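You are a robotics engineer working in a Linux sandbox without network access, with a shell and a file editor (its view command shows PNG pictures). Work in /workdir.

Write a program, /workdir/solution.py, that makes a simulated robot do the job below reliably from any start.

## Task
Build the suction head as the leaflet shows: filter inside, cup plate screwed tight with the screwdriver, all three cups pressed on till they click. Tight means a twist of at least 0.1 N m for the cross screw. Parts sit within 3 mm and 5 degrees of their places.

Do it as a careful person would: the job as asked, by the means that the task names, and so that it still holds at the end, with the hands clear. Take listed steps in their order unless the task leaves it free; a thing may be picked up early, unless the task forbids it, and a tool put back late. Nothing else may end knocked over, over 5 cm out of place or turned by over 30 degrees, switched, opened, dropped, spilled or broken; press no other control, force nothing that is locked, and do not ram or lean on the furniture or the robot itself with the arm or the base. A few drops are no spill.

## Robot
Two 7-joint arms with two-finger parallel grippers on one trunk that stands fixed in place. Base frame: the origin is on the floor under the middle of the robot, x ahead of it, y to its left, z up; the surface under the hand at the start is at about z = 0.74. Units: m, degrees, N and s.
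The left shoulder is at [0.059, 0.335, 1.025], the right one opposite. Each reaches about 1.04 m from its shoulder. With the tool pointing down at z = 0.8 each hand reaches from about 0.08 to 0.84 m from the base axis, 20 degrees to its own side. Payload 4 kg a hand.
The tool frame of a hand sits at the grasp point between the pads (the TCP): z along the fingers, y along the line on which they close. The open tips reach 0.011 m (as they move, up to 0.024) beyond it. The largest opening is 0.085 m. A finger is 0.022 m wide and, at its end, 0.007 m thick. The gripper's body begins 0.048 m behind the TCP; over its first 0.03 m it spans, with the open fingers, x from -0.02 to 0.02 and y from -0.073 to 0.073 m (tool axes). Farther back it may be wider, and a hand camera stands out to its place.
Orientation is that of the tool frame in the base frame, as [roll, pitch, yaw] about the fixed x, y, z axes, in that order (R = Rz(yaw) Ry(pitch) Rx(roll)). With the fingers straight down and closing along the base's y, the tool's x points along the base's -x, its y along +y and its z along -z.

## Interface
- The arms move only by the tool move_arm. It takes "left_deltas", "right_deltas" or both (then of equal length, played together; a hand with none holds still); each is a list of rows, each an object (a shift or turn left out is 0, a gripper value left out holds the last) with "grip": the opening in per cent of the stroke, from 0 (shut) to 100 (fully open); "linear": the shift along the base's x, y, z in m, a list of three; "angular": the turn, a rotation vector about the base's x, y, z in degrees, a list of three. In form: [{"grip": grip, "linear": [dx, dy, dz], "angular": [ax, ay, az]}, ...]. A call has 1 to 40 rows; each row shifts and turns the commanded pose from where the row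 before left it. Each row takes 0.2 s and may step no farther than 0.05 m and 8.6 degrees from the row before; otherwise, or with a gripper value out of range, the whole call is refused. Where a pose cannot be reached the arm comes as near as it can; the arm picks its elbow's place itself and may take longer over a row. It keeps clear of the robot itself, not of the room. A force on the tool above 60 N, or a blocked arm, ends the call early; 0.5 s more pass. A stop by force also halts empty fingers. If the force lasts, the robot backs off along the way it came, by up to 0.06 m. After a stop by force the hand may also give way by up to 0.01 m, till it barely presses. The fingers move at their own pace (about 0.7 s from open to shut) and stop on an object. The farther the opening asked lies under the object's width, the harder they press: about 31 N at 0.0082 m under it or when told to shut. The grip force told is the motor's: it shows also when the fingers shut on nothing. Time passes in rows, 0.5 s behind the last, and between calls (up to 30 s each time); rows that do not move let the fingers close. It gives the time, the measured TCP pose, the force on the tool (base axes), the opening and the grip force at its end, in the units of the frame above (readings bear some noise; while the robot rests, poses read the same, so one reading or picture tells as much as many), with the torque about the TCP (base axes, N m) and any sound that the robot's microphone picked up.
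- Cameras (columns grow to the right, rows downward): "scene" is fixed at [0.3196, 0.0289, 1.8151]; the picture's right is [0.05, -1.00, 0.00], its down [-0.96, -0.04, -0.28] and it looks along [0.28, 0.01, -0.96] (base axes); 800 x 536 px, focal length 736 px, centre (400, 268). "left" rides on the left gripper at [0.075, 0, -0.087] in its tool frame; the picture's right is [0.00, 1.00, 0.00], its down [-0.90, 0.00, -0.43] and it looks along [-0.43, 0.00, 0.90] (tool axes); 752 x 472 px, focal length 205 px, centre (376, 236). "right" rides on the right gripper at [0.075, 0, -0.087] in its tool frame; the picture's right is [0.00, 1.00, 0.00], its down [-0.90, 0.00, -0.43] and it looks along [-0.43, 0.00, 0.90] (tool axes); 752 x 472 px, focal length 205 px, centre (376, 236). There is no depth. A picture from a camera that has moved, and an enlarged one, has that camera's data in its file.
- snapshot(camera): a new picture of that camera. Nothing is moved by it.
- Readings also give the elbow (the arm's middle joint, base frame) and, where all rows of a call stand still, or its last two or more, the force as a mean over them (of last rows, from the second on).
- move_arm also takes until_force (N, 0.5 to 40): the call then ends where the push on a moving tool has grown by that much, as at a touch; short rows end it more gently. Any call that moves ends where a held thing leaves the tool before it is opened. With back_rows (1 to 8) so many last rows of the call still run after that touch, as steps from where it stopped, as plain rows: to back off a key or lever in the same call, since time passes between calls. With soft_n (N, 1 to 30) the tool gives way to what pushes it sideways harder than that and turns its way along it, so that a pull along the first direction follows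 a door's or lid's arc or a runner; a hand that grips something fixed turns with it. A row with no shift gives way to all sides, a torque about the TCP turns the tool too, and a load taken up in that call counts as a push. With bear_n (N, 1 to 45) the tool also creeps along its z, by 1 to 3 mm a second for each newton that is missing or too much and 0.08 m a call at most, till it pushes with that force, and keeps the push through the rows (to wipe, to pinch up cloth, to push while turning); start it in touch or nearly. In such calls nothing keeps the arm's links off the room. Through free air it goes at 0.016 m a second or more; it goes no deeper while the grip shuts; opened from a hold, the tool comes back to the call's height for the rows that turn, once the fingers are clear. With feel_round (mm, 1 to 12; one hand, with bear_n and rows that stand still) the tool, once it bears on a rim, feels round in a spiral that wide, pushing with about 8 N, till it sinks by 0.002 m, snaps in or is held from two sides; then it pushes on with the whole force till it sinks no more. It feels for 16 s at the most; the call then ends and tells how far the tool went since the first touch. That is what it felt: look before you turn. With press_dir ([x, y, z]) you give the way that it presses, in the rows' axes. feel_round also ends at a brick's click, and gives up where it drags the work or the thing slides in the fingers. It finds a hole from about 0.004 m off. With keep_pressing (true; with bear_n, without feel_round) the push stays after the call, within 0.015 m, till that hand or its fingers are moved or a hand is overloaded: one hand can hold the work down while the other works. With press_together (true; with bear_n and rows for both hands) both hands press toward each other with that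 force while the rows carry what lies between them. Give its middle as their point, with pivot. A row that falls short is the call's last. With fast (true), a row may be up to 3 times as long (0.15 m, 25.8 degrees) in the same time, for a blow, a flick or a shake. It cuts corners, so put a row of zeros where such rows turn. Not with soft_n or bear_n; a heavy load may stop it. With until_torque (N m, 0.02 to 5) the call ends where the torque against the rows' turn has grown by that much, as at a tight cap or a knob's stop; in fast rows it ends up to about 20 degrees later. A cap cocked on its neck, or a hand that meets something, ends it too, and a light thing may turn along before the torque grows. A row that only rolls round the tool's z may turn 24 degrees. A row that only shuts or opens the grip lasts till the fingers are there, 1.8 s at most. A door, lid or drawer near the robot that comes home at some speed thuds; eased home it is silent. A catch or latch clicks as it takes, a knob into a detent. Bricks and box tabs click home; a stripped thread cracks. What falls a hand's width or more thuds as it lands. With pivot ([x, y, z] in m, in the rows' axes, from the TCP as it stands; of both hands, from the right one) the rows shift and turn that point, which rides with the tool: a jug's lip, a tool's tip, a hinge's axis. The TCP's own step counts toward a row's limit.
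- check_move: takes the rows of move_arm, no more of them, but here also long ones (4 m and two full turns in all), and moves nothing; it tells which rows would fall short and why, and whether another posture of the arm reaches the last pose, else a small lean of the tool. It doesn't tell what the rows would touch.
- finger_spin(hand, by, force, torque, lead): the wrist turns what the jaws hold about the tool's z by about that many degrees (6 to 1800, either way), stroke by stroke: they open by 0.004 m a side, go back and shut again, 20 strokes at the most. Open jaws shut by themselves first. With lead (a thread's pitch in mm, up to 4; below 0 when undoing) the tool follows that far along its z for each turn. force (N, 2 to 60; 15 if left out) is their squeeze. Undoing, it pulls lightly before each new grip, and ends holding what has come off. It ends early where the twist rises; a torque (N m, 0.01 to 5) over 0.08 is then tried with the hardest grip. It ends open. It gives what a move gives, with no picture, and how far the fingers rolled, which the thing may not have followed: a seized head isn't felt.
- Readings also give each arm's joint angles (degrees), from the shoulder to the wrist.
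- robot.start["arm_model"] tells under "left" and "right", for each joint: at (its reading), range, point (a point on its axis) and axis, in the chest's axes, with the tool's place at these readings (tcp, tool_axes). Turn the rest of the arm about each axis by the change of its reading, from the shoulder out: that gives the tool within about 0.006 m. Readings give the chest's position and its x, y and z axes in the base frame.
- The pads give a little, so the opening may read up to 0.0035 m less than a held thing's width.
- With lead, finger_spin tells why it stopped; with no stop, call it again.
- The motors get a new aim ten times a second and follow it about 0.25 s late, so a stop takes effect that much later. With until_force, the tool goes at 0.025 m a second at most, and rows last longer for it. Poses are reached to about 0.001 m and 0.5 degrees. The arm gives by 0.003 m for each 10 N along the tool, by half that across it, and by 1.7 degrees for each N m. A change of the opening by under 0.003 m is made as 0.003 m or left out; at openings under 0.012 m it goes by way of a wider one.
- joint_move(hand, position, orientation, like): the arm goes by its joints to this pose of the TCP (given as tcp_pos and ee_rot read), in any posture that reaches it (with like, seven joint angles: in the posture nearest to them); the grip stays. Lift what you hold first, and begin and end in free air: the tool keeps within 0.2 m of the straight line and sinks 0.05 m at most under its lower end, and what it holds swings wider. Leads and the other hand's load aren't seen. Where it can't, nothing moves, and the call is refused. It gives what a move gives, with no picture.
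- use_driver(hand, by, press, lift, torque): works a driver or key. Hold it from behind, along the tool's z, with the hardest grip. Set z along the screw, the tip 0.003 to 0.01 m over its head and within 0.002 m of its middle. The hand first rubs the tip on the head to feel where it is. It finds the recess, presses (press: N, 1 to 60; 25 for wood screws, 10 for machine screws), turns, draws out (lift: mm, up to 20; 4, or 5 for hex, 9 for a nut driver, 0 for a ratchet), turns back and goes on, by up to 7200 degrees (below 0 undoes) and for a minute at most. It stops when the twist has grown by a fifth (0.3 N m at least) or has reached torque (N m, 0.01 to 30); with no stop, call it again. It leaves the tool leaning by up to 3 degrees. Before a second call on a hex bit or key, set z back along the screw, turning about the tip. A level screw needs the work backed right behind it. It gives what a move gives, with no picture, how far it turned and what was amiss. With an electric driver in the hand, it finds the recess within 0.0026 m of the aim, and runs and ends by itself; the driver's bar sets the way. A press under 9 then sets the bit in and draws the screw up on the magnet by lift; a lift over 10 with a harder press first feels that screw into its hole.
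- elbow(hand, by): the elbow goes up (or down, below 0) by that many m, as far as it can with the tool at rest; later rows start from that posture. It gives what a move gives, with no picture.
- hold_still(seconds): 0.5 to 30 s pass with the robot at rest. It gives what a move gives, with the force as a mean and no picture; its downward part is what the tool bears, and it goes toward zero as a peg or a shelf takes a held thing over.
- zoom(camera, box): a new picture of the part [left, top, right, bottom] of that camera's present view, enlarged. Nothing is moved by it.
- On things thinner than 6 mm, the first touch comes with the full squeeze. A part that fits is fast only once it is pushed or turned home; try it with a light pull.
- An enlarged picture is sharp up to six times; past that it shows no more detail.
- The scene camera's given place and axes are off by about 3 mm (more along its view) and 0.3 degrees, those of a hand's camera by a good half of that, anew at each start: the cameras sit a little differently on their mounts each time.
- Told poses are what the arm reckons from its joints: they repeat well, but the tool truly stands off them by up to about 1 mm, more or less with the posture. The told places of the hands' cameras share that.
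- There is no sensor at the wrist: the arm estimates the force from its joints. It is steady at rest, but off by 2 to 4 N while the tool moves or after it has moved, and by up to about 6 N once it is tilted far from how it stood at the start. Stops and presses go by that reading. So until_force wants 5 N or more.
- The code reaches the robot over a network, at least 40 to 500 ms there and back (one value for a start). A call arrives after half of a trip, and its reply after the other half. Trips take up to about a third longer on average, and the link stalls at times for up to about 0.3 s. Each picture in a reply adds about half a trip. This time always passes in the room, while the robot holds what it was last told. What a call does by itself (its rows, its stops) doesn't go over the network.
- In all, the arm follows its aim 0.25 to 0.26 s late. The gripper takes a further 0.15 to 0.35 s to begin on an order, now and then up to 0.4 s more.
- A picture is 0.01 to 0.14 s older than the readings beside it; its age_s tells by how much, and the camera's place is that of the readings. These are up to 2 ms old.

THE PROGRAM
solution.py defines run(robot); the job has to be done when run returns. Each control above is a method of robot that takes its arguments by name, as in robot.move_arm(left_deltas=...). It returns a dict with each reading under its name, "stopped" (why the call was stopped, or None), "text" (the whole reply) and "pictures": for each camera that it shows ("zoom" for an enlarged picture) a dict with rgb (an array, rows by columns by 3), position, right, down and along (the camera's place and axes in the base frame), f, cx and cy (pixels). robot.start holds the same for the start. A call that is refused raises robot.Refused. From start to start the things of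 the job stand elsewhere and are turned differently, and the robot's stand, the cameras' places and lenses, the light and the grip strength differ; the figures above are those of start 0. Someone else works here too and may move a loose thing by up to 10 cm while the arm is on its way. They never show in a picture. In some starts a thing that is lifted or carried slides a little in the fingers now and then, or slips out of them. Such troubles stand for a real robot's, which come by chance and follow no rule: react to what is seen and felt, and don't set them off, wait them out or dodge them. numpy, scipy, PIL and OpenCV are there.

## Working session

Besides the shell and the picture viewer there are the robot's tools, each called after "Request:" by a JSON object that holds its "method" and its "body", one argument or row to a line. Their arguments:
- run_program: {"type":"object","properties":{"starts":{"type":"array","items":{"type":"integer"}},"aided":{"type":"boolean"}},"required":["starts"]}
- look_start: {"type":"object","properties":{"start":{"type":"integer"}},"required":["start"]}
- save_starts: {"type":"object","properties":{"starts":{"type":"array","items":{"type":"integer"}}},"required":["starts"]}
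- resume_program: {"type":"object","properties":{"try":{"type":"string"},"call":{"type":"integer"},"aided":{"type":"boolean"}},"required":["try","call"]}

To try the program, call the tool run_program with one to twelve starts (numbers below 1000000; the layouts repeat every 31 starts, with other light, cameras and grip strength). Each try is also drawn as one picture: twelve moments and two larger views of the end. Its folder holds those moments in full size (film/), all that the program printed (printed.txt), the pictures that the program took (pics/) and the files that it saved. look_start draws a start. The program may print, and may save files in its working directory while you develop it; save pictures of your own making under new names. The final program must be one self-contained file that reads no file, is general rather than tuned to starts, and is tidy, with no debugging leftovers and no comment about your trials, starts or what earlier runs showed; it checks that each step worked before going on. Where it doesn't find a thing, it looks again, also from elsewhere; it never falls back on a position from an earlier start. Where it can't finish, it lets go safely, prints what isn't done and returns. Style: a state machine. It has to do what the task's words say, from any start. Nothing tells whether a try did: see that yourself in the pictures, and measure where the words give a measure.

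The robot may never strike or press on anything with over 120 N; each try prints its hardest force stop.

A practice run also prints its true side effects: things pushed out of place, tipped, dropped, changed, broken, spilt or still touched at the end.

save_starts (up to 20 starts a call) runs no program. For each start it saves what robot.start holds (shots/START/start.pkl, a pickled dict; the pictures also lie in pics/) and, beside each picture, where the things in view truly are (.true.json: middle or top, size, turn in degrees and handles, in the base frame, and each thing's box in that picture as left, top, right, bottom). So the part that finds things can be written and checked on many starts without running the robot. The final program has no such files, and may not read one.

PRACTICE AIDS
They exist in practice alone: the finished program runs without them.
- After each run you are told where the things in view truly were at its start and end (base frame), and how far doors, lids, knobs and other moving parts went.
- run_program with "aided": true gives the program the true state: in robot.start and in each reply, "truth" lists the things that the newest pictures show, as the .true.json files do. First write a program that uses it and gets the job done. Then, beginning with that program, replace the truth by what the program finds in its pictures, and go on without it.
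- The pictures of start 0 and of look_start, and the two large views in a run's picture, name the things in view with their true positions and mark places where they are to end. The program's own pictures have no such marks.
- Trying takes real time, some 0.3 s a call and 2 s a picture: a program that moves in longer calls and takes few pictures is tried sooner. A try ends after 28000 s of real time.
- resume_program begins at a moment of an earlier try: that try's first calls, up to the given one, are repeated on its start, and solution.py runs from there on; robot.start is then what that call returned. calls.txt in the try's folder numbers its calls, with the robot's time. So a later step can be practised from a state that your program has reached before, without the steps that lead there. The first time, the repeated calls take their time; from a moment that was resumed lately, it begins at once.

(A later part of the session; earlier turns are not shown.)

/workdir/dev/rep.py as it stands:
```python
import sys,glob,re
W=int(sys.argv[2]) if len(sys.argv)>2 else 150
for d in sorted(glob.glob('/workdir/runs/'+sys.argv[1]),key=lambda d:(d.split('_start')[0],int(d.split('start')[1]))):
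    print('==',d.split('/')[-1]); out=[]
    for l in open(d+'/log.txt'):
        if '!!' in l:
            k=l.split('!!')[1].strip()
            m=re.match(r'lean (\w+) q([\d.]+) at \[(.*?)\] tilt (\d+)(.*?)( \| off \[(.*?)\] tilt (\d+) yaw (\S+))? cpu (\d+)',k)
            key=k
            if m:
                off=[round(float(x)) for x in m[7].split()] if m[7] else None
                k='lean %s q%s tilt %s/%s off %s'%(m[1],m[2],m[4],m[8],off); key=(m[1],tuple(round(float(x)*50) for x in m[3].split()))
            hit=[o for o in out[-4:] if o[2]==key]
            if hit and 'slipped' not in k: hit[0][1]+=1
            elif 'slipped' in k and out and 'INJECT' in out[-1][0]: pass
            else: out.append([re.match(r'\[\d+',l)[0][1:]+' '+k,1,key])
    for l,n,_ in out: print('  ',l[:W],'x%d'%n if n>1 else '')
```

Request:
{"method": "run_program", "body": {
  "starts": [47,50,31,32,33,34,35,36,37,38,39,42],
  "aided": true
}}

```text
start 47: the program ran to its end; ended at 2702 s after 1418 calls; force stops 0; side effects: none; picture: runs/035_start47/film.png
truly, at the start (base frame, m): air filter middle [0.601, 0.235, 0.759], turned 120.0 degrees; cup plate middle [0.529, 0.364, 0.755], turned -164.0 degrees; cross screw middle [0.714, -0.273, 0.744], turned -9.0 degrees; cross screw middle [0.431, 0.12, 0.744], turned 174.0 degrees; suction cup middle [0.534, 0.219, 0.758], turned 59.0 degrees; suction cup middle [0.744, -0.136, 0.758], turned 115.0 degrees; suction cup middle [0.614, -0.001, 0.758], turned -170.0 degrees; cross screwdriver middle [0.568, -0.188, 0.755], turned -55.0 degrees; leaflet middle [0.861, 0.216, 0.873], turned -93.0 degrees
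truly, at the end (base frame, m): cup plate middle [0.585, 0.091, 0.83], turned -91.0 degrees; cross screw middle [0.6, 0.125, 0.824], turned 89.0 degrees; cross screw middle [0.6, 0.055, 0.824], turned -121.0 degrees; suction cup middle [0.534, 0.219, 0.758], turned 59.0 degrees; suction cup middle [0.744, -0.136, 0.758], turned 115.0 degrees; suction cup middle [0.431, 0.0, 0.758], turned -163.0 degrees

start 50: the program ran to its end; ended at 1705 s after 940 calls; force stops 0; side effects: none; picture: runs/035_start50/film.png
truly, at the start (base frame, m): air filter middle [0.566, 0.301, 0.759], turned 124.0 degrees; cup plate middle [0.439, 0.336, 0.755], turned 165.0 degrees; cross screw middle [0.716, 0.046, 0.744], turned -25.0 degrees; cross screw middle [0.502, 0.204, 0.744], turned 116.0 degrees; suction cup middle [0.698, 0.287, 0.758], turned -128.0 degrees; suction cup middle [0.641, -0.029, 0.77], turned 100.0 degrees; suction cup middle [0.665, -0.185, 0.758], turned 33.0 degrees; cross screwdriver middle [0.401, 0.064, 0.755], turned -104.0 degrees
truly, at the end (base frame, m): air filter middle [0.6, 0.19, 0.81], turned -154.0 degrees; cup plate middle [0.585, 0.191, 0.83], turned -91.0 degrees; cross screw middle [0.6, 0.155, 0.818], turned -105.0 degrees; cross screw middle [0.6, 0.225, 0.818], turned 103.0 degrees; suction cup middle [0.628, 0.14, 0.846], turned -145.0 degrees; suction cup middle [0.63, 0.24, 0.846], turned 167.0 degrees; suction cup middle [0.542, 0.191, 0.846], turned -41.0 degrees; short divider middle [0.515, -0.885, 0.769], turned -90.0 degrees

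start 31: the program ran to its end; ended at 8129 s after 4928 calls; force stops 0; side effects: none; picture: runs/035_start31/film.png
truly, at the start (base frame, m): air filter middle [0.667, 0.181, 0.759], turned -29.0 degrees; cup plate middle [0.606, 0.457, 0.755], turned -56.0 degrees; cross screw middle [0.722, -0.047, 0.744], turned -29.0 degrees; cross screw middle [0.665, -0.007, 0.744], turned 11.0 degrees; suction cup middle [0.644, -0.278, 0.758], turned 31.0 degrees; suction cup middle [0.727, 0.158, 0.758], turned 92.0 degrees; suction cup middle [0.705, -0.194, 0.758], turned -172.0 degrees; cross screwdriver middle [0.551, -0.128, 0.755], turned -81.0 degrees
truly, at the end (base frame, m): cup plate middle [0.585, 0.091, 0.83], turned -91.0 degrees; cross screw middle [0.6, 0.125, 0.824], turned 117.0 degrees; cross screw middle [0.603, 0.118, 0.827], turned 64.0 degrees; suction cup middle [0.644, -0.278, 0.758], turned 31.0 degrees; suction cup middle [0.727, 0.158, 0.758], turned 92.0 degrees; suction cup middle [0.705, -0.194, 0.758], turned -172.0 degrees

start 32: the program ran to its end; ended at 1819 s after 886 calls; force stops 0; side effects: none; picture: runs/035_start32/film.png
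truly, at the start (base frame, m): air filter middle [0.511, 0.243, 0.759], turned -10.0 degrees; cup plate middle [0.561, 0.505, 0.755], turned 178.0 degrees; cross screw middle [0.634, 0.25, 0.744], turned -30.0 degrees; cross screw middle [0.911, -0.092, 0.744], turned 107.0 degrees; suction cup middle [0.729, 0.111, 0.758], turned -76.0 degrees; suction cup middle [0.771, 0.047, 0.758], turned -75.0 degrees; suction cup middle [0.575, 0.045, 0.758], turned 27.0 degrees; cross screwdriver middle [0.483, -0.015, 0.755], turned -84.0 degrees
truly, at the end (base frame, m): air filter middle [0.65, 0.14, 0.81], turned 49.0 degrees; cup plate middle [0.635, 0.141, 0.83], turned -90.0 degrees; cross screw middle [0.65, 0.175, 0.818], turned 56.0 degrees; cross screw middle [0.65, 0.105, 0.818], turned -143.0 degrees; suction cup middle [0.593, 0.141, 0.846], turned -36.0 degrees; suction cup middle [0.679, 0.09, 0.846], turned -141.0 degrees; suction cup middle [0.68, 0.19, 0.846], turned 132.0 degrees

start 33: the program ran to its end; ended at 1671 s after 815 calls; force stops 0; side effects: none; picture: runs/035_start33/film.png
truly, at the start (base frame, m): air filter middle [0.743, 0.203, 0.759], turned -152.0 degrees; cup plate middle [0.496, 0.133, 0.755], turned 95.0 degrees; cross screw middle [0.69, 0.14, 0.744], turned -111.0 degrees; cross screw middle [0.647, -0.328, 0.744], turned -74.0 degrees; suction cup middle [0.753, 0.137, 0.758], turned -82.0 degrees; suction cup middle [0.477, -0.003, 0.758], turned -123.0 degrees; suction cup middle [0.707, -0.287, 0.758], turned -116.0 degrees; cross screwdriver middle [0.525, -0.177, 0.755], turned -66.0 degrees
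truly, at the end (base frame, m): air filter middle [0.6, 0.04, 0.81], turned -45.0 degrees; cup plate middle [0.585, 0.04, 0.83], turned -90.0 degrees; cross screw middle [0.6, 0.075, 0.818], turned 85.0 degrees; cross screw middle [0.6, 0.005, 0.818], turned -106.0 degrees; suction cup middle [0.542, 0.04, 0.846], turned 68.0 degrees; suction cup middle [0.629, 0.09, 0.846], turned -43.0 degrees; suction cup middle [0.629, -0.01, 0.846], turned 38.0 degrees

start 34: the program ran to its end; ended at 1915 s after 844 calls; force stops 0; side effects: none; picture: runs/035_start34/film.png
truly, at the start (base frame, m): air filter middle [0.772, 0.293, 0.759], turned 48.0 degrees; cup plate middle [0.628, 0.445, 0.755], turned 131.0 degrees; cross screw middle [0.758, -0.256, 0.744], turned -113.0 degrees; cross screw middle [0.674, 0.021, 0.744], turned 75.0 degrees; suction cup middle [0.655, -0.232, 0.758], turned -112.0 degrees; suction cup middle [0.498, 0.16, 0.758], turned -53.0 degrees; suction cup middle [0.772, -0.203, 0.758], turned 158.0 degrees; cross screwdriver middle [0.543, -0.021, 0.755], turned -102.0 degrees
truly, at the end (base frame, m): air filter middle [0.65, 0.14, 0.81], turned -27.0 degrees; cup plate middle [0.635, 0.141, 0.83], turned -90.0 degrees; cross screw middle [0.65, 0.105, 0.818], turned -142.0 degrees; cross screw middle [0.65, 0.175, 0.818], turned 85.0 degrees; suction cup middle [0.592, 0.141, 0.847], turned 157.0 degrees; suction cup middle [0.679, 0.191, 0.846], turned -9.0 degrees; suction cup middle [0.679, 0.09, 0.846], turned 139.0 degrees

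start 35: the program ran to its end; ended at 1909 s after 944 calls; force stops 0; side effects: none; picture: runs/035_start35/film.png
truly, at the start (base frame, m): air filter middle [0.452, 0.198, 0.759], turned -141.0 degrees; cup plate middle [0.706, 0.239, 0.755], turned 77.0 degrees; cross screw middle [0.755, 0.006, 0.744], turned 65.0 degrees; cross screw middle [0.753, 0.073, 0.744], turned -84.0 degrees; suction cup middle [0.677, 0.015, 0.758], turned -9.0 degrees; suction cup middle [0.508, 0.056, 0.758], turned -75.0 degrees; suction cup middle [0.733, -0.258, 0.758], turned -21.0 degrees; cross screwdriver middle [0.466, -0.12, 0.755], turned -123.0 degrees
truly, at the end (base frame, m): air filter middle [0.65, 0.09, 0.81], turned -35.0 degrees; cup plate middle [0.635, 0.091, 0.83], turned -91.0 degrees; cross screw middle [0.65, 0.125, 0.818], turned 107.0 degrees; cross screw middle [0.65, 0.055, 0.818], turned -138.0 degrees; suction cup middle [0.592, 0.092, 0.846], turned 117.0 degrees; suction cup middle [0.679, 0.141, 0.846], turned 28.0 degrees; suction cup middle [0.678, 0.04, 0.846], turned -92.0 degrees

start 36: the program ran to its end; ended at 6634 s after 4615 calls; force stops 0; side effects: none; picture: runs/035_start36/film.png
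truly, at the start (base frame, m): air filter middle [0.714, 0.265, 0.759], turned -138.0 degrees; cup plate middle [0.684, 0.53, 0.755], turned -91.0 degrees; cross screw middle [0.533, -0.074, 0.744], turned 120.0 degrees; cross screw middle [0.733, 0.124, 0.744], turned 154.0 degrees; suction cup middle [0.747, -0.019, 0.758], turned -118.0 degrees; suction cup middle [0.677, 0.12, 0.758], turned 30.0 degrees; suction cup middle [0.715, -0.132, 0.758], turned -43.0 degrees; cross screwdriver middle [0.396, 0.013, 0.755], turned -96.0 degrees
truly, at the end (base frame, m): cup plate middle [0.585, 0.19, 0.83], turned -90.0 degrees; cross screw middle [0.6, 0.225, 0.824], turned 89.0 degrees; suction cup middle [0.747, -0.019, 0.758], turned -118.0 degrees; suction cup middle [0.43, 0.24, 0.758], turned -178.0 degrees; suction cup middle [0.715, -0.132, 0.758], turned -43.0 degrees; short divider middle [0.465, -0.885, 0.769], turned -90.0 degrees

start 37: the program ran to its end; ended at 1567 s after 821 calls; force stops 0; side effects: none; picture: runs/035_start37/film.png
truly, at the start (base frame, m): air filter middle [0.584, 0.269, 0.759], turned 113.0 degrees; cup plate middle [0.576, 0.437, 0.755], turned -150.0 degrees; cross screw middle [0.73, -0.072, 0.744], turned -46.0 degrees; cross screw middle [0.755, 0.054, 0.744], turned 133.0 degrees; suction cup middle [0.636, -0.246, 0.758], turned 116.0 degrees; suction cup middle [0.652, 0.25, 0.758], turned -58.0 degrees; suction cup middle [0.594, 0.013, 0.758], turned 21.0 degrees; cross screwdriver middle [0.487, -0.062, 0.755], turned -59.0 degrees
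truly, at the end (base frame, m): air filter middle [0.6, 0.14, 0.81], turned -166.0 degrees; cup plate middle [0.585, 0.14, 0.83], turned -90.0 degrees; cross screw middle [0.6, 0.175, 0.818], turned 96.0 degrees; cross screw middle [0.6, 0.105, 0.818], turned -99.0 degrees; suction cup middle [0.543, 0.14, 0.847], turned -158.0 degrees; suction cup middle [0.629, 0.19, 0.846], turned 59.0 degrees; suction cup middle [0.629, 0.09, 0.846], turned 92.0 degrees

start 38: the program ran to its end; ended at 1698 s after 1092 calls; force stops 0; side effects: none; picture: runs/035_start38/film.png
truly, at the start (base frame, m): air filter middle [0.741, 0.11, 0.759], turned -128.0 degrees; cup plate middle [0.663, 0.331, 0.755], turned -134.0 degrees; cross screw middle [0.831, -0.282, 0.744], turned -63.0 degrees; cross screw middle [0.768, -0.181, 0.744], turned 140.0 degrees; suction cup middle [0.665, -0.038, 0.758], turned -143.0 degrees; suction cup middle [0.676, -0.281, 0.758], turned 154.0 degrees; suction cup middle [0.689, -0.167, 0.77], turned -178.0 degrees; cross screwdriver middle [0.447, -0.095, 0.755], turned -72.0 degrees
truly, at the end (base frame, m): cup plate middle [0.635, 0.091, 0.83], turned -90.0 degrees; cross screw middle [0.65, 0.055, 0.818], turned -128.0 degrees; cross screw middle [0.65, 0.125, 0.818], turned 111.0 degrees; suction cup middle [0.592, 0.091, 0.846], turned 126.0 degrees; suction cup middle [0.676, -0.281, 0.758], turned 154.0 degrees; suction cup middle [0.588, -0.081, 0.758], turned 154.0 degrees

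start 39: the program ran to its end; ended at 1554 s after 818 calls; force stops 0; side effects: none; picture: runs/035_start39/film.png
truly, at the start (base frame, m): air filter middle [0.507, -0.084, 0.759], turned 53.0 degrees; cup plate middle [0.508, 0.306, 0.755], turned -106.0 degrees; cross screw middle [0.728, -0.012, 0.744], turned 26.0 degrees; cross screw middle [0.508, -0.143, 0.744], turned -119.0 degrees; suction cup middle [0.445, 0.004, 0.758], turned -7.0 degrees; suction cup middle [0.757, 0.044, 0.758], turned 89.0 degrees; suction cup middle [0.744, -0.296, 0.758], turned -63.0 degrees; cross screwdriver middle [0.459, -0.273, 0.755], turned -96.0 degrees
truly, at the end (base frame, m): air filter middle [0.6, -0.01, 0.81], turned 162.0 degrees; cup plate middle [0.585, -0.01, 0.83], turned -90.0 degrees; cross screw middle [0.6, -0.045, 0.818], turned -125.0 degrees; cross screw middle [0.6, 0.025, 0.818], turned 116.0 degrees; suction cup middle [0.542, -0.01, 0.846], turned -91.0 degrees; suction cup middle [0.629, 0.04, 0.846], turned 15.0 degrees; suction cup middle [0.628, -0.061, 0.847], turned -138.0 degrees; cross screwdriver middle [0.46, -0.272, 0.755], turned -97.0 degrees

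start 42: the program ran to its end; ended at 2163 s after 1059 calls; force stops 0; side effects: none; picture: runs/035_start42/film.png
truly, at the start (base frame, m): air filter middle [0.511, 0.042, 0.759], turned -17.0 degrees; cup plate middle [0.585, 0.333, 0.755], turned -112.0 degrees; cross screw middle [0.684, -0.294, 0.744], turned 154.0 degrees; cross screw middle [0.763, 0.098, 0.744], turned -57.0 degrees; suction cup middle [0.74, 0.182, 0.758], turned 56.0 degrees; suction cup middle [0.567, 0.185, 0.756], turned -2.0 degrees; suction cup middle [0.58, -0.065, 0.758], turned -89.0 degrees; cross screwdriver middle [0.466, -0.14, 0.755], turned -112.0 degrees; leaflet middle [0.896, 0.106, 0.873], turned -92.0 degrees
truly, at the end (base frame, m): air filter middle [0.6, 0.09, 0.81], turned 113.0 degrees; cup plate middle [0.585, 0.09, 0.83], turned -90.0 degrees; cross screw middle [0.6, 0.055, 0.818], turned -115.0 degrees; cross screw middle [0.6, 0.125, 0.818], turned -130.0 degrees; suction cup middle [0.629, 0.14, 0.846], turned 164.0 degrees; suction cup middle [0.629, 0.039, 0.846], turned -46.0 degrees; suction cup middle [0.542, 0.09, 0.846], turned -180.0 degrees
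```

```bash
cd /workdir; ls runs | tail -20; wc -l src/*; python3 dev/rep.py '035*' 200 | grep -v lean | head -150
```

```text
034_start14
034_start15
034_start16
034_start17
034_start18
034_start19
034_start20
034_start9
035_start31
035_start32
035_start33
035_start34
035_start35
035_start36
035_start37
035_start38
035_start39
035_start42
035_start47
035_start50
  152 src/10_geometry.py
  139 src/15_models.py
  215 src/20_vision.py
  267 src/30_arm.py
  291 src/40_bench.py
  188 src/50_planner.py
  434 src/60_hands.py
  208 src/70_job.py
 1894 total
== 035_start31
   121 seat_plate: the plate slipped out of the left hand 
   128 LANDED [([0.002, 0.305, -0.06], 0)] 
   149 seat_plate: the plate is not where it was 
   193 seat_plate: the plate slipped out of the left hand 
   200 LANDED [([-0.048, 0.265, -0.06], 0)] 
   368 stand_screw: the fingers did not close on the screw 
   399 stand_screw: the screw is not where it was 
   739 stand_screw: the screw does not go in x2
   1007 stand_screw: the screw slipped out of the left hand 
   1011 LANDED [([-0.001, 0.035, 0.009], 0), ([0.007, 0.031, 0.012], 78)] 
   1011 recover: the left hand was stopped: stopped in row 4 (left hand): the held thing left the tool; the commanded pose is now the measured one 
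   1267 stand_screw: the screw is not where it was 
   1661 stand_screw: no screw is to be seen 
   1696 stand_screw: the screw is not where it was 
   2092 stand_screw: no screw is to be seen 
   2132 stand_screw: there is no way to take the screw 
   2537 stand_screw: no screw is to be seen 
   2572 stand_screw: the screw is not where it was 
   2940 stand_screw: no screw is to be seen 
   2975 stand_screw: the screw is not where it was 
   3381 stand_screw: no screw is to be seen 
   3416 stand_screw: the screw is not where it was 
   3842 stand_screw: no screw is to be seen 
   3882 stand_screw: there is no way to take the screw 
   4268 stand_screw: no screw is to be seen 
   4318 stand_screw: the screw slipped out of the left hand 
   4325 LANDED [([-0.001, 0.035, 0.009], 0), ([0.005, 0.031, 0.012], 78)] 
   4368 stand_screw: the fingers did not close on the screw 
   4399 stand_screw: the screw is not where it was 
   4922 stand_screw: no screw is to be seen 
   4928 Not done: 1 x screw not in place. 
   4928 Not done: 3 x cup not in place. 
   4928 Not done: 2 x screw not tight. 
== 035_start32
   886 The suction head is built. 
== 035_start33
   815 The suction head is built. 
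== 035_start34
   844 The suction head is built. 
== 035_start35
   321 stand_screw: the screw sits askew in the fingers 
   584 tighten: the left hand was stopped: it fell short 
   944 The suction head is built. 
== 035_start36
   264 stand_screw: the screw slipped out of the left hand 
   271 LANDED [([0.001, 0.035, 0.009], 0), ([0.029, -0.047, -0.063], 78)] 
   350 stand_screw: the screw is not where it was 
   640 stand_screw: no screw is to be seen 
   723 stand_screw: the screw is not where it was 
   996 stand_screw: there is no way to take the screw 
   1287 stand_screw: no screw is to be seen 
   1591 stand_screw: no screw is to be seen 
   1676 stand_screw: the screw is not where it was 
   1855 stand_screw: there is no way to take the screw 
   2094 stand_screw: no screw is to be seen 
   2178 stand_screw: the screw is not where it was 
   2459 stand_screw: no screw is to be seen 
   2543 stand_screw: the screw is not where it was 
   2811 stand_screw: no screw is to be seen 
   2896 stand_screw: the screw is not where it was 
   3165 stand_screw: no screw is to be seen 
   3251 stand_screw: the screw is not where it was 
   3531 stand_screw: no screw is to be seen 
   3827 stand_screw: there is no way to take the screw 
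   3912 stand_screw: the screw is not where it was 
   4215 stand_screw: no screw is to be seen 
   4302 stand_screw: the screw is not where it was 
   4609 stand_screw: no screw is to be seen 
   4615 Not done: 1 x screw not in place. 
   4615 Not done: 3 x cup not in place. 
   4615 Not done: 2 x screw not tight. 
== 035_start37
   821 The suction head is built. 
== 035_start38
   277 stand_screw: the fingers did not close on the screw 
   834 press_cup: the right hand has no clear way 
   848 recover: the right hand has no clear way x15
   977 recover: the right hand was stopped: it fell short x9
   1092 Not done: 2 x cup not in place. 
== 035_start39
   209 stand_screw: the screw slipped out of the right hand 
   216 LANDED [([0.001, -0.036, 0.009], 0), ([-0.056, -0.092, -0.071], 78)] 
   818 The suction head is built. 
== 035_start42
   94 insert_filter: the filter slipped out of the left hand 
   101 LANDED [([-0.161, -0.041, -0.056], 180)] 
   184 seat_plate: the plate slipped out of the left hand 
   188 LANDED [] 
   188 recover: the left hand was stopped: stopped in row 1 (left hand): the held thing left the tool; the commanded pose is now the measured one 
   321 stand_screw: the fingers did not close on the screw x2
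   838 return_driver: the screwdriver slipped out of the right hand 
   845 LANDED [] 
   1059 The suction head is built. 
== 035_start47
   116 insert_filter: the filter is not where it was 
   236 clear_round_housing: the screw is not where it was 
   292 seat_plate: the plate slipped out of the left hand 
   299 LANDED [([-0.071, 0.275, -0.06], 0)] 
   524 tighten: the screwdriver slipped out of the left hand 
   531 LANDED [] 
   567 take_driver: there is no way to take the screwdriver x23
   1418 Not done: 3 x cup not in place. 
   1418 Not done: 2 x screw not tight. 
== 035_start50
   171 seat_plate: the plate slipped out of the left hand 
   178 LANDED [([-0.16, 0.146, -0.06], 0)] 
   216 seat_plate: the plate slipped out of the left hand 
   223 LANDED [([-0.161, 0.146, -0.06], 0)] 
   940 The suction head is built. 
```

```bash
cd /workdir; cat src/10_geometry* src/15_models* src/30_arm*
```

```text
"""Builds the suction head: filter, cup plate, two screws and three cups.

The job is a state machine (class Job). Each state finds what it needs in new
pictures, acts, checks the outcome and names the next state. Poses are 4 x 4
matrices in the base frame; lengths are in m, angles in degrees.
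"""
import functools
import itertools
from collections import Counter
from contextlib import suppress
from dataclasses import dataclass, field

import cv2
import numpy as np
from scipy.spatial.transform import Rotation

X, Y, Z = np.eye(3)
TABLE = 0.74


class Setback(Exception):
    """A step did not work; its state may be tried again."""


# --------------------------------------------------------------------- geometry

def unit(v):
    v = np.asarray(v, float)
    return v / np.linalg.norm(v, axis=-1, keepdims=True)


def turn(axis, degrees):
    return rotation(unit(axis) * degrees)


def rotation(vector):
    return cv2.Rodrigues(np.radians(vector))[0]


def rotation_vector(R):
    return Rotation.from_matrix(R).as_rotvec(degrees=True)


def heading(degrees):
    return turn(Z, degrees) @ X


def bearing(v):
    return float(np.degrees(np.arctan2(v[1], v[0])))


def wrap(degrees):
    return (degrees + 180.0) % 360.0 - 180.0


def angle(a, b):
    return float(np.degrees(np.arccos(np.clip(unit(a) @ unit(b), -1, 1))))


def swing(a, b):
    """The least rotation that takes direction a to direction b."""
    axis = np.cross(a, b)
    return turn(axis, angle(a, b)) if np.linalg.norm(axis) > 1e-9 else np.eye(3)


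def axes(z, x):
    """The rotation with this z axis and its x axis nearest to x."""
    z = unit(z)
    y = unit(np.cross(z, x))
    return np.column_stack([np.cross(y, z), y, z])


def pose(position=(0, 0, 0), R=np.eye(3)):
    T = np.eye(4)
    T[:3, :3], T[:3, 3] = R, position
    return T


def origin(T):
    return T[:3, 3]


def inverse(T):
    return pose(-T[:3, :3].T @ origin(T), T[:3, :3].T)


def apply(T, points):
    return np.asarray(points, float) @ T[:3, :3].T + origin(T)


def shifted(T, by):
    return pose(by) @ T


def raised(T, by):
    return shifted(T, by * Z)


def backed(T, by):
    """The tool pose T drawn back along its fingers."""
    return T @ pose(-by * Z)


def apart(a, b):
    """The level distance between two points."""
    return float(np.hypot(*(np.asarray(a)[:2] - np.asarray(b)[:2])))


def difference(A, B):
    """The distance and the angle between two poses."""
    cosine = (np.sum(A[:3, :3] * B[:3, :3]) - 1) / 2
    return float(np.linalg.norm(origin(A) - origin(B))), float(np.degrees(np.arccos(np.clip(cosine, -1, 1))))


def near(A, B, distance, degrees):
    return all(np.less(difference(A, B), (distance, degrees)))


def tool_axes(yaw, lean=(0, 0, 0)):
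    """Fingers down, turned by yaw about the vertical, then leaned by a rotation vector."""
    return rotation(lean) @ turn(Z, yaw) @ np.diag([-1.0, 1, -1])


def yaw_and_lean(R):
    lean = swing(-Z, R[:, 2])
    return bearing(-lean.T @ R[:, 0]), rotation_vector(lean)


def ring(radius, z, centre=(0, 0), n=32, phase=0.0):
    a = np.radians(phase + np.arange(n) * 360 / n)
    return np.column_stack([centre[0] + radius * np.cos(a), centre[1] + radius * np.sin(a), np.full(n, z)])


def lathe(*profile, centre=(0, 0)):
    """A turned body as convex solids, from (z, radius) pairs."""
    rings = [ring(r, z, centre) for z, r in profile]
    return [np.vstack(pair) for pair in zip(rings, rings[1:])]


def box(xs, ys, zs):
    return np.array(list(itertools.product(xs, ys, zs)), float)


def moved(T, solids):
    return [apply(T, s) for s in solids]


def probing(pitch, rings):
    """Level offsets from the middle outward, on a grid of triangles."""
    grid = [pitch * (i * X + j * heading(60)) for i, j in itertools.product(range(-rings, rings + 1), repeat=2)]
    return sorted((p for p in grid if np.linalg.norm(p) < pitch * (rings + 0.01)), key=np.linalg.norm)


# ------------------------------------------------------------- the parts' shapes
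# A turned part has its origin at the end that goes into the assembly; its z runs to the other end.

HOUSING_TOP = 0.075
SCREW_HOLES = np.array([[0, 0.035, 0], [0, -0.035, 0]])
NIPPLES = np.array([0.058 * heading(a) for a in (60, -60, 180)])
PLATE_TOP, NIPPLE_TOP, BOSS_TOP = 0.008, 0.023, 0.030
RACK_TOP, RECESS = 0.012, 0.003
FILTER_DEPTH, SCREW_TRAVEL, CUP_SEAT, LOOSE_CUP = 0.024, 0.006, 0.013, 0.021

FILTER = lathe((0, 0.016), (0.038, 0.016))
CUP = lathe((0, 0.0094), (0.012, 0.0094), (0.0162, 0.0162), (0.0178, 0.0162), (0.0213, 0.0128),
            (0.0253, 0.0173), (0.0269, 0.0173), (0.0294, 0.0144), (0.035, 0.0197), (0.036, 0.0197))
SHANK = lathe((0, 0.0022), (0.001, 0.003), (0.014, 0.003))
HEAD = lathe((0.014, 0.0055), (0.017, 0.0055), (0.0183, 0.004))
BIT = lathe((0, 0.001), (0.005, 0.0028), (0.013, 0.0028))
WINGS = [np.vstack([box((-r, r), (-w, w), [z]) for z, r, w in ((0, 6e-4, 3e-4), (0.0045, 0.0028, 3e-4), (0.013, 0.0028, 0.0012))])
         @ turn(Z, a) for a in (0, 90)]
BLADE = lathe((0.013, 0.003), (0.103, 0.003))
HANDLE = lathe((0.103, 0.0107), (0.107, 0.0128), (0.122, 0.0122), (0.138, 0.0151), (0.154, 0.0164),
               (0.188, 0.0164), (0.197, 0.0153), (0.202, 0.007))
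GREEN_ENDS = lathe((0.105, 0.012), (0.121, 0.012)) + lathe((0.185, 0.016), (0.199, 0.014))
TRIANGLE = [np.vstack([ring(0.0208, z, c) for c in NIPPLES for z in (0, PLATE_TOP)])]
BOSS = lathe((PLATE_TOP, 0.021), (BOSS_TOP, 0.021))
BRASS = [s for c in NIPPLES for s in [np.vstack([ring(0.0084, z, c, 6) for z in (PLATE_TOP, 0.0135)])]
         + lathe((0.0135, 0.0047), (NIPPLE_TOP, 0.0047), centre=c)]
PLATE_HOLES = [ring(0.0037, PLATE_TOP, c) for c in SCREW_HOLES]
PIN_HOLE = [ring(0.0034, PLATE_TOP, (0.035, 0))]

# The fixtures, from the middle of the housing's top.
SEAL = [ring(0.0235, 0.0005)]
TAPPED_HOLES = [ring(0.0032, 0, c) for c in SCREW_HOLES]
PIN = lathe((0, 0.003), (0.008, 0.003), centre=(0.035, 0))
BASE_PLATE = [box((-0.0655, 0.0655), (-0.0655, 0.0655), (-HOUSING_TOP, 0.008 - HOUSING_TOP))]
HOUSING = lathe((-HOUSING_TOP, 0.048), (0, 0.048)) + [box((0.04, 0.072), (-0.008, 0.008), (-0.05, -0.028))] \
    + [s for x, y in itertools.product((-0.053, 0.053), repeat=2)
       for s in lathe((-HOUSING_TOP, 0.007), (0.015 - HOUSING_TOP, 0.007), centre=(x, y))]
RACK = [box((0.024, 0.094), (-0.327, -0.127), (-HOUSING_TOP, RACK_TOP - HOUSING_TOP)),
        box((-0.022, 0.024), (-0.287, -0.167), (-HOUSING_TOP, RACK_TOP - HOUSING_TOP))]
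PEGS = [s for y in (-0.155, -0.227, -0.3) for s in lathe((-0.07, 0.005), (-0.05, 0.005), centre=(0.064, y))]
RACK_HOLES = [ring(0.003, RACK_TOP - HOUSING_TOP, (0, y)) for y in (-0.197, -0.257)]
TABLE_HALF = np.array([0.42, 0.62])

# The leaflet is a tent; it is known by the blue cups in its drawings (across, up the page).
LEAFLET = [box((-d, d), (-0.21, 0.21), (0, 0.265 * (1.08 - d / 0.0965))) for d in np.linspace(0.0965, 0.008, 12)]
LEAFLET_PRINT = np.array([(-0.0965 + 0.342 * up, across, 0.94 * up) for across, up in [
    (-0.161, 0.105), (-0.126, 0.034), (-0.09, 0.105), (-0.011, 0.115), (0.037, 0.091),
    (0.042, 0.132), (0.111, 0.143), (0.124, 0.099), (0.158, 0.082), (0.161, 0.111)]])


@dataclass(eq=False)
class Kind:
    """A kind of loose thing: its looks, how it is gripped, and how it lies on its side."""
    name: str
    count: int
    looks: list
    length: float
    width: float
    grip_at: float
    grip_depth: float
    slope: float = 0.0
    lying_height: float = 0.0
    more_solids: list = field(default_factory=list)

    @property
    def solids(self):
        return [s for _, solids in self.looks for s in solids] + self.more_solids

    @property
    def radius(self):
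        return float(np.linalg.norm(np.vstack(self.solids) - self.length / 2 * Z, axis=1).max())

    def lying(self, foot, direction):
        tilted = axes(turn(Z, direction) @ turn(Y, -self.slope) @ X, Z)
        return pose(foot + self.lying_height * Z, tilted) @ pose(-self.length / 2 * Z)

    def standing(self, foot, yaw=0.0):
        return pose(foot, turn(Z, yaw))

    def upended(self, foot, yaw=0.0):
        return pose(foot + self.length * Z, turn(Z, yaw) @ turn(X, 180))


AIR_FILTER = Kind("filter", 1, [("orange", FILTER)], length=0.038,
                  width=0.032, grip_at=0.033, grip_depth=0.006, lying_height=0.016)
CUP_PLATE = Kind("plate", 1, [("brass", BRASS), ("dark", PLATE_HOLES + PIN_HOLE)], length=BOSS_TOP,
                 width=0.042, grip_at=0.021, grip_depth=0.009, more_solids=TRIANGLE + BOSS)
SCREW = Kind("screw", 2, [("rough", SHANK + HEAD)], length=0.018,
             width=0.011, grip_at=0.0157, grip_depth=0.002, slope=12, lying_height=0.0043)
SUCTION_CUP = Kind("cup", 3, [("blue", CUP)], length=0.036,
                   width=0.039, grip_at=0.031, grip_depth=0.014, slope=16, lying_height=0.0168)
DRIVER = Kind("screwdriver", 1, [("dark", HANDLE), ("dark", BIT)], length=0.202,
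              width=0.006, grip_at=0.085, grip_depth=0.007, slope=3.3, lying_height=0.0148, more_solids=BLADE)
KINDS = (AIR_FILTER, CUP_PLATE, SCREW, SUCTION_CUP, DRIVER)

# What shows of a screw on the wooden rack, of a thing in the fingers, and of a part in its seat.
SCREW_ON_WOOD = [("blue", SHANK + HEAD)]
HELD_LOOKS = {CUP_PLATE: CUP_PLATE.looks + [("grey", TRIANGLE)],
              SCREW: [("grey", SHANK + HEAD), ("grey", [ring(0.0044, 0.0183)])],
              DRIVER: [("grey", HANDLE), ("grey", BLADE), ("dark", BIT)]}
SEATED_LOOKS = {AIR_FILTER: [("orange", lathe((FILTER_DEPTH, 0.016), (0.038, 0.016)))],
                SCREW: [("grey", [ring(0.0044, 0.018)]), ("grey", [ring(0.0028, 0.018)]),
                        ("grey", lathe((0.014, 0.0053), (0.017, 0.0053), (0.018, 0.0044)))],
                CUP_PLATE: CUP_PLATE.looks, SUCTION_CUP: SUCTION_CUP.looks}


@dataclass(eq=False)
class Thing:
    kind: Kind
    pose: np.ndarray
    quality: float = 1.0

    def along(self, length):
        return apply(self.pose, length * Z)

    @property
    def middle(self):
        return self.along(self.kind.length / 2)

    @property
    def axis(self):
        return self.pose[:3, 2]

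    @property
    def upright(self):
        return self.axis[2] > 0.8

    @property
    def lies(self):
        return abs(self.axis[2]) < 0.8

    @property
    def solids(self):
        return moved(self.pose, self.kind.solids)

    @property
    def floor(self):
        return np.vstack(self.solids)[:, 2].min()

# ------------------------------------------------------------------------- arms

STROKE = 0.085
UPPER_ARM, FOREARM, WRIST = 0.4208, 0.3143, 0.3095
PAD_HALF_WIDTH, PAD_CORNER = 0.0109, 0.0047
PARKINGS = ((0.28, 0.55, 90), (0.11, 0.66, 130))


def fingertip(opening):
    """How far the fingertips reach beyond the TCP."""
    return 0.024 - 0.057 * (1 - np.sqrt(1 - (opening / 0.114 - 0.088) ** 2))


def pad(opening):
    """The outline of a finger's pad, halfway between the fingers in the tool frame."""
    tip, arc = fingertip(opening), np.radians(np.linspace(0, 90, 7))
    half = np.column_stack([PAD_HALF_WIDTH - PAD_CORNER * (1 - np.cos(arc)), 0 * arc, tip - PAD_CORNER * (1 - np.sin(arc))])
    half = np.vstack([[PAD_HALF_WIDTH, 0, tip - 0.0372], half])
    return np.vstack([half, half[::-1] * [-1, 1, 1]])


def hand_boxes(opening):
    """The hand as boxes (low corner, high corner) in the tool frame: six of the fingers, then the rest."""
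    tip, w = fingertip(opening), opening / 2
    fingers = [((-0.011, w, tip - 0.006), (0.011, w + 0.0075, tip)),
               ((-0.0115, w, tip - 0.034), (0.0115, w + 0.014, tip - 0.006)),
               ((-0.02, w, tip - 0.058), (0.02, w + 0.032, tip - 0.034))]
    fingers += [((a[0], -b[1], a[2]), (b[0], -a[1], b[2])) for a, b in fingers]
    knuckles = max(0.063, w + 0.031)
    return np.array(fingers + [((-0.02, -knuckles, -0.095), (0.02, knuckles, min(tip - 0.052, -0.03))),
                               ((-0.046, -0.044, -0.15), (0.046, 0.044, -0.076)),
                               ((0.04, -0.02, -0.125), (0.1, 0.02, -0.078)),
                               ((-0.07, -0.05, -0.2), (0.085, 0.05, -0.135)),
                               ((-0.05, -0.05, -0.36), (0.05, 0.05, -0.2))])


@functools.lru_cache
def hand_points(opening):
    """Points all over the hand's surface, in the tool frame."""
    points = []
    for low, high in hand_boxes(opening):
        spacing = 0.003 + 0.07 * (0.024 - high[2])
        lines = [np.linspace(a, b, int((b - a) / spacing) + 2) for a, b in zip(low, high)]
        grid = np.stack(np.meshgrid(*lines), axis=-1).reshape(-1, 3)
        points.append(grid[np.any(np.isclose(grid, low) | np.isclose(grid, high), axis=1)])
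    points, outline = np.vstack(points), pad(opening)[:8]
    at_tips = points[:, 2] > outline[1, 2]
    width = np.interp(points[at_tips, 2], outline[:, 2], outline[:, 0])
    points[at_tips, 0] = np.clip(points[at_tips, 0], -width, width)
    return points


def eased(steps):
    """The shares of a way of so many steps, row by row, with a gentle start and end."""
    n = int(np.ceil(steps)) + 2
    pace = np.minimum(2.5, np.minimum(np.arange(1, n + 1), np.arange(n, 0, -1)))
    return np.cumsum(pace) / pace.sum()


class Arm:
    """One arm: its readings, its camera, and its load in the tool frame."""

    def __init__(self, robot, name, readings):
        self.robot, self.name, self.readings = robot, name, readings
        self.side = 1 if name == "left" else -1
        self.shoulder = np.array([0.059, 0.335 * self.side, 1.025])
        self.parkings = [pose([x, y * self.side, 0.95], tool_axes(yaw * self.side)) for x, y, yaw in PARKINGS]
        self.parking = self.parkings[0]
        self.camera = Camera(robot, name, self.pose)
        self.load, self.at_rest, self.clicks = None, True, 0

    def read(self, key):
        return self.readings[f"{self.name}_{key}"]

    @property
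    def pose(self):
        return pose(self.read("tcp_pos"), Rotation.from_euler("xyz", self.read("ee_rot"), degrees=True).as_matrix())

    @property
    def opening(self):
        return self.read("opening")

    @property
    def held(self):
        """The load in the base frame."""
        return Thing(self.load.kind, self.pose @ self.load.pose)

    @property
    def solids(self):
        """Hulls round the parts of the hand, the six of the fingers first, and round the arm's links."""
        joints, cube = [self.shoulder, self.read("elbow"), origin(backed(self.pose, WRIST))], box(*[(-0.055, 0.055)] * 3)
        return moved(self.pose, [box(*corners.T) for corners in hand_boxes(self.opening)]) \
            + [np.vstack([a + cube, b + cube]) for a, b in zip(joints, joints[1:])]

    def points(self):
        """Points all over the hand and its load, in the tool frame."""
        return np.vstack([hand_points(round(self.opening, 3)), *(self.load.solids if self.load else [])])

    # Reach

    def posture(self, T):
        """For a tool pose: the arm's stretch, the wrist's bend and roll, and the yaw that centres the last joint."""
        way = origin(T) - WRIST * T[:3, 2] - self.shoulder
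        stretch = np.linalg.norm(way)
        dip = np.arccos(np.clip((stretch ** 2 + FOREARM ** 2 - UPPER_ARM ** 2) / (2 * stretch * FOREARM), -1, 1))
        forearm = turn([-way[1], way[0], 0], np.degrees(dip)) @ way
        roll = wrap(bearing(swing(T[:3, 2], -Z) @ forearm) - bearing(way))
        return stretch, angle(forearm, T[:3, 2]), roll, bearing(way) + roll + 163 * self.side

    def strain(self, T):
        """How awkward a tool pose is for this arm: 0 if easy, infinite if out of reach."""
        stretch, bend, roll, middle = self.posture(T)
        last_joint = abs(wrap(yaw_and_lean(T[:3, :3])[0] - middle))
        if not (0.3 < stretch < 0.724 and 22 < bend < 114 and abs(roll) < 125 and last_joint < 155):
            return np.inf
        return sum(max(0, excess) for excess in ((stretch - 0.69) / 0.015, (45 - bend) / 10, (bend - 100) / 7,
                                                 (abs(roll) - 90) / 15, (last_joint - 115) / 15))

    def within_reach(self, T):
        """The pose, drawn level toward the shoulder as far as the arm's length asks."""
        way = origin(backed(T, WRIST)) - self.shoulder
        excess = np.hypot(*way[:2]) - np.sqrt(0.722 ** 2 - way[2] ** 2)
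        return shifted(T, -max(0, excess) * unit(way * [1, 1, 0]))

    def path(self, goals, step=0.04, turn_step=7.0):
        """Poses in short steps from the hand's pose through the goals; long turns go the way that the last joint allows."""
        poses, T = [], self.pose
        for goal in goals:
            (yaw, lean), (new_yaw, new_lean) = yaw_and_lean(T[:3, :3]), yaw_and_lean(goal[:3, :3])
            spin, way = wrap(new_yaw - yaw), origin(goal) - origin(T)
            if abs(spin) > 5 or np.linalg.norm(way) > 0.1:
                middle, new_middle = self.posture(T)[3], self.posture(goal)[3]
                spin = new_middle + wrap(new_yaw - new_middle) - middle - wrap(yaw - middle)
            steps = max(np.linalg.norm(way) / step, (abs(spin) + np.linalg.norm(new_lean - lean)) / turn_step)
            if steps > 1e-3:
                poses += [pose(origin(T) + k * way, tool_axes(yaw + k * spin, lean + k * (new_lean - lean)))
                          for k in eased(steps)]
            T = goal
        return poses or [T]

    def rows(self, poses):
        return [{"linear": (origin(b) - origin(a)).tolist(), "angular": rotation_vector(b[:3, :3] @ a[:3, :3].T).tolist()}
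                for a, b in zip([self.pose] + poses, poses)]

    def can_follow(self, goals):
        """Asks the robot whether the whole way through the goals is in reach."""
        poses = self.path(goals)
        poses = poses[::-1][::len(poses) // 40 + 1][::-1]
        try:
            reply = self.robot.check_move(**{self.name + "_deltas": self.rows(poses)})
        except self.robot.Refused:
            return False
        return "every row is in reach" in reply["text"]

    # Moves

    def call(self, tool, **arguments):
        try:
            reply = getattr(self.robot, tool)(**arguments)
        except self.robot.Refused as refusal:
            raise Setback(f"the robot refused {tool}: {refusal}")
        self.readings.update(reply)
        self.at_rest = tool == "hold_still"
        self.clicks += "snap" in reply["text"].partition("heard")[2]
        if self.load and (self.opening < 0.002 or "left the tool" in (reply["stopped"] or "")):
            name, self.load = self.load.kind.name, None
            raise Setback(f"the {name} slipped out of the {self.name} hand")
        return reply

    def play(self, rows, **options):
        return self.call("move_arm", **{self.name + "_deltas": rows}, **options)

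    def move(self, *goals, step=0.04, turn_step=7.0, **options):
        """Moves through the goals; returns why it was stopped, or None."""
        poses = self.path(goals, step, turn_step)
        for first in range(0, len(poses), 40):
            part = poses[first:first + 40]
            stop = self.play(self.rows(part), **options)["stopped"]
            if not stop and not options and not near(self.pose, part[-1], 0.005, 3):
                stop = self.play(self.rows(self.path(part[-1:], step, turn_step)[:40]))["stopped"]
            if stop or not near(self.pose, part[-1], 0.01, 4):
                return stop or "it fell short"
        return None

    def go(self, *goals, **options):
        stop = self.move(*goals, **options)
        if stop:
            raise Setback(f"the {self.name} hand was stopped: {stop}")

    def rest(self):
        if not self.at_rest:
            self.call("hold_still", seconds=0.6)

    def go_exactly(self, goal):
        """Goes to a nearby pose, and again while the hand comes to rest beside it."""
        for _ in range(3):
            self.rest()
            if near(self.pose, goal, 0.0003, 0.3):
                break
            self.go(goal, step=0.01, turn_step=4)

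    def lift(self, height, step=0.015):
        self.go(self.within_reach(raised(self.pose, height)), step=step)
        self.rest()

    def lower(self, depth, force=6.0, step=0.002):
        """Goes down gently; returns whether the hand or its load touched something on the way."""
        return bool(self.move(raised(self.pose, -depth), step=step, until_force=force))

    def press(self, lowest):
        """Pushes down ever harder, till something clicks or the hand sinks to the lowest height; then eases off."""
        clicks, aim = self.clicks, origin(self.pose)[2]
        while self.clicks == clicks and self.read("wrist_force")[2] < 32 and aim + 0.03 > origin(self.pose)[2] > lowest:
            self.play([{"linear": [0, 0, -0.002]}] * 2 + [{}])
            aim -= 0.004
        self.play([{"linear": [0, 0, (origin(self.pose)[2] - aim) / 4]}] * 4)

    def twist(self, point, axis, degrees, pace):
        """Presses along an axis and turns clockwise about it; returns whether the twist rose and stopped it."""
        step = pose(point, turn(axis, -pace)) @ pose(-point)
        for done in np.arange(0, degrees, 30 * pace):
            count = min(30, round((degrees - done) / pace))
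            poses = [np.linalg.matrix_power(step, k + 1) @ self.pose for k in range(count)]
            stop = self.play(self.rows(poses), bear_n=10, press_dir=(-axis).tolist(), until_torque=0.4)["stopped"]
            if stop and "torque" not in stop:
                raise Setback(f"the {self.name} hand was stopped: {stop}")
            if stop:
                return True
        return False

    def grip(self, opening):
        self.play([{"grip": float(np.clip(100 * opening / STROKE, 0, 100))}])

    def let_go(self, opening):
        self.load = None
        self.grip(opening)
        self.rest()

    # Looks

    def look(self, point=None, radius=None):
        self.rest()
        return self.camera.look(point, radius, self.pose, self.solids[:6])

    def unwind(self):
        """Takes the arm by its joints into its working posture, over the table's near side."""
        self.call("joint_move", hand=self.name, position=[0.36, 0.24 * self.side, 0.95],
                  orientation=[180, 0, wrap(180 + 30 * self.side)], like=[-10, 18, -30, 120, 15, 45, 115])

    def calibrate(self):
        """Learns the table's colour and, from the open fingers' outline, where the camera truly sits."""
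        self.grip(STROKE)
        self.lift(-0.09, step=0.03)
        self.camera.balance(self.look(apply(self.pose, [0.05, 0, 0.1]), 0.05))
        pads = [np.vstack([pad(STROKE) + side * y * Y for y in (0.0425, 0.049)]) for side in (1, -1)]
        results = []
        for _ in range(2):
            self.go(shifted(self.pose, 0.09 * self.side * Y))
            self.rest()
            view = self.camera.look(origin(self.pose), 0.05, self.pose)
            seen, quality = fit([view], [("dark", pads)], self.pose, (0.002, 0.002, 0.003), frame=self.pose[:3, :3], rounds=5)
            results.append((quality, origin(inverse(self.pose) @ seen)))
        quality, offset = max(results, key=lambda result: result[0])
        if quality < 0.25:
            raise Setback(f"the {self.name} camera does not show the fingers")
        self.camera.error = self.camera.error - offset
```

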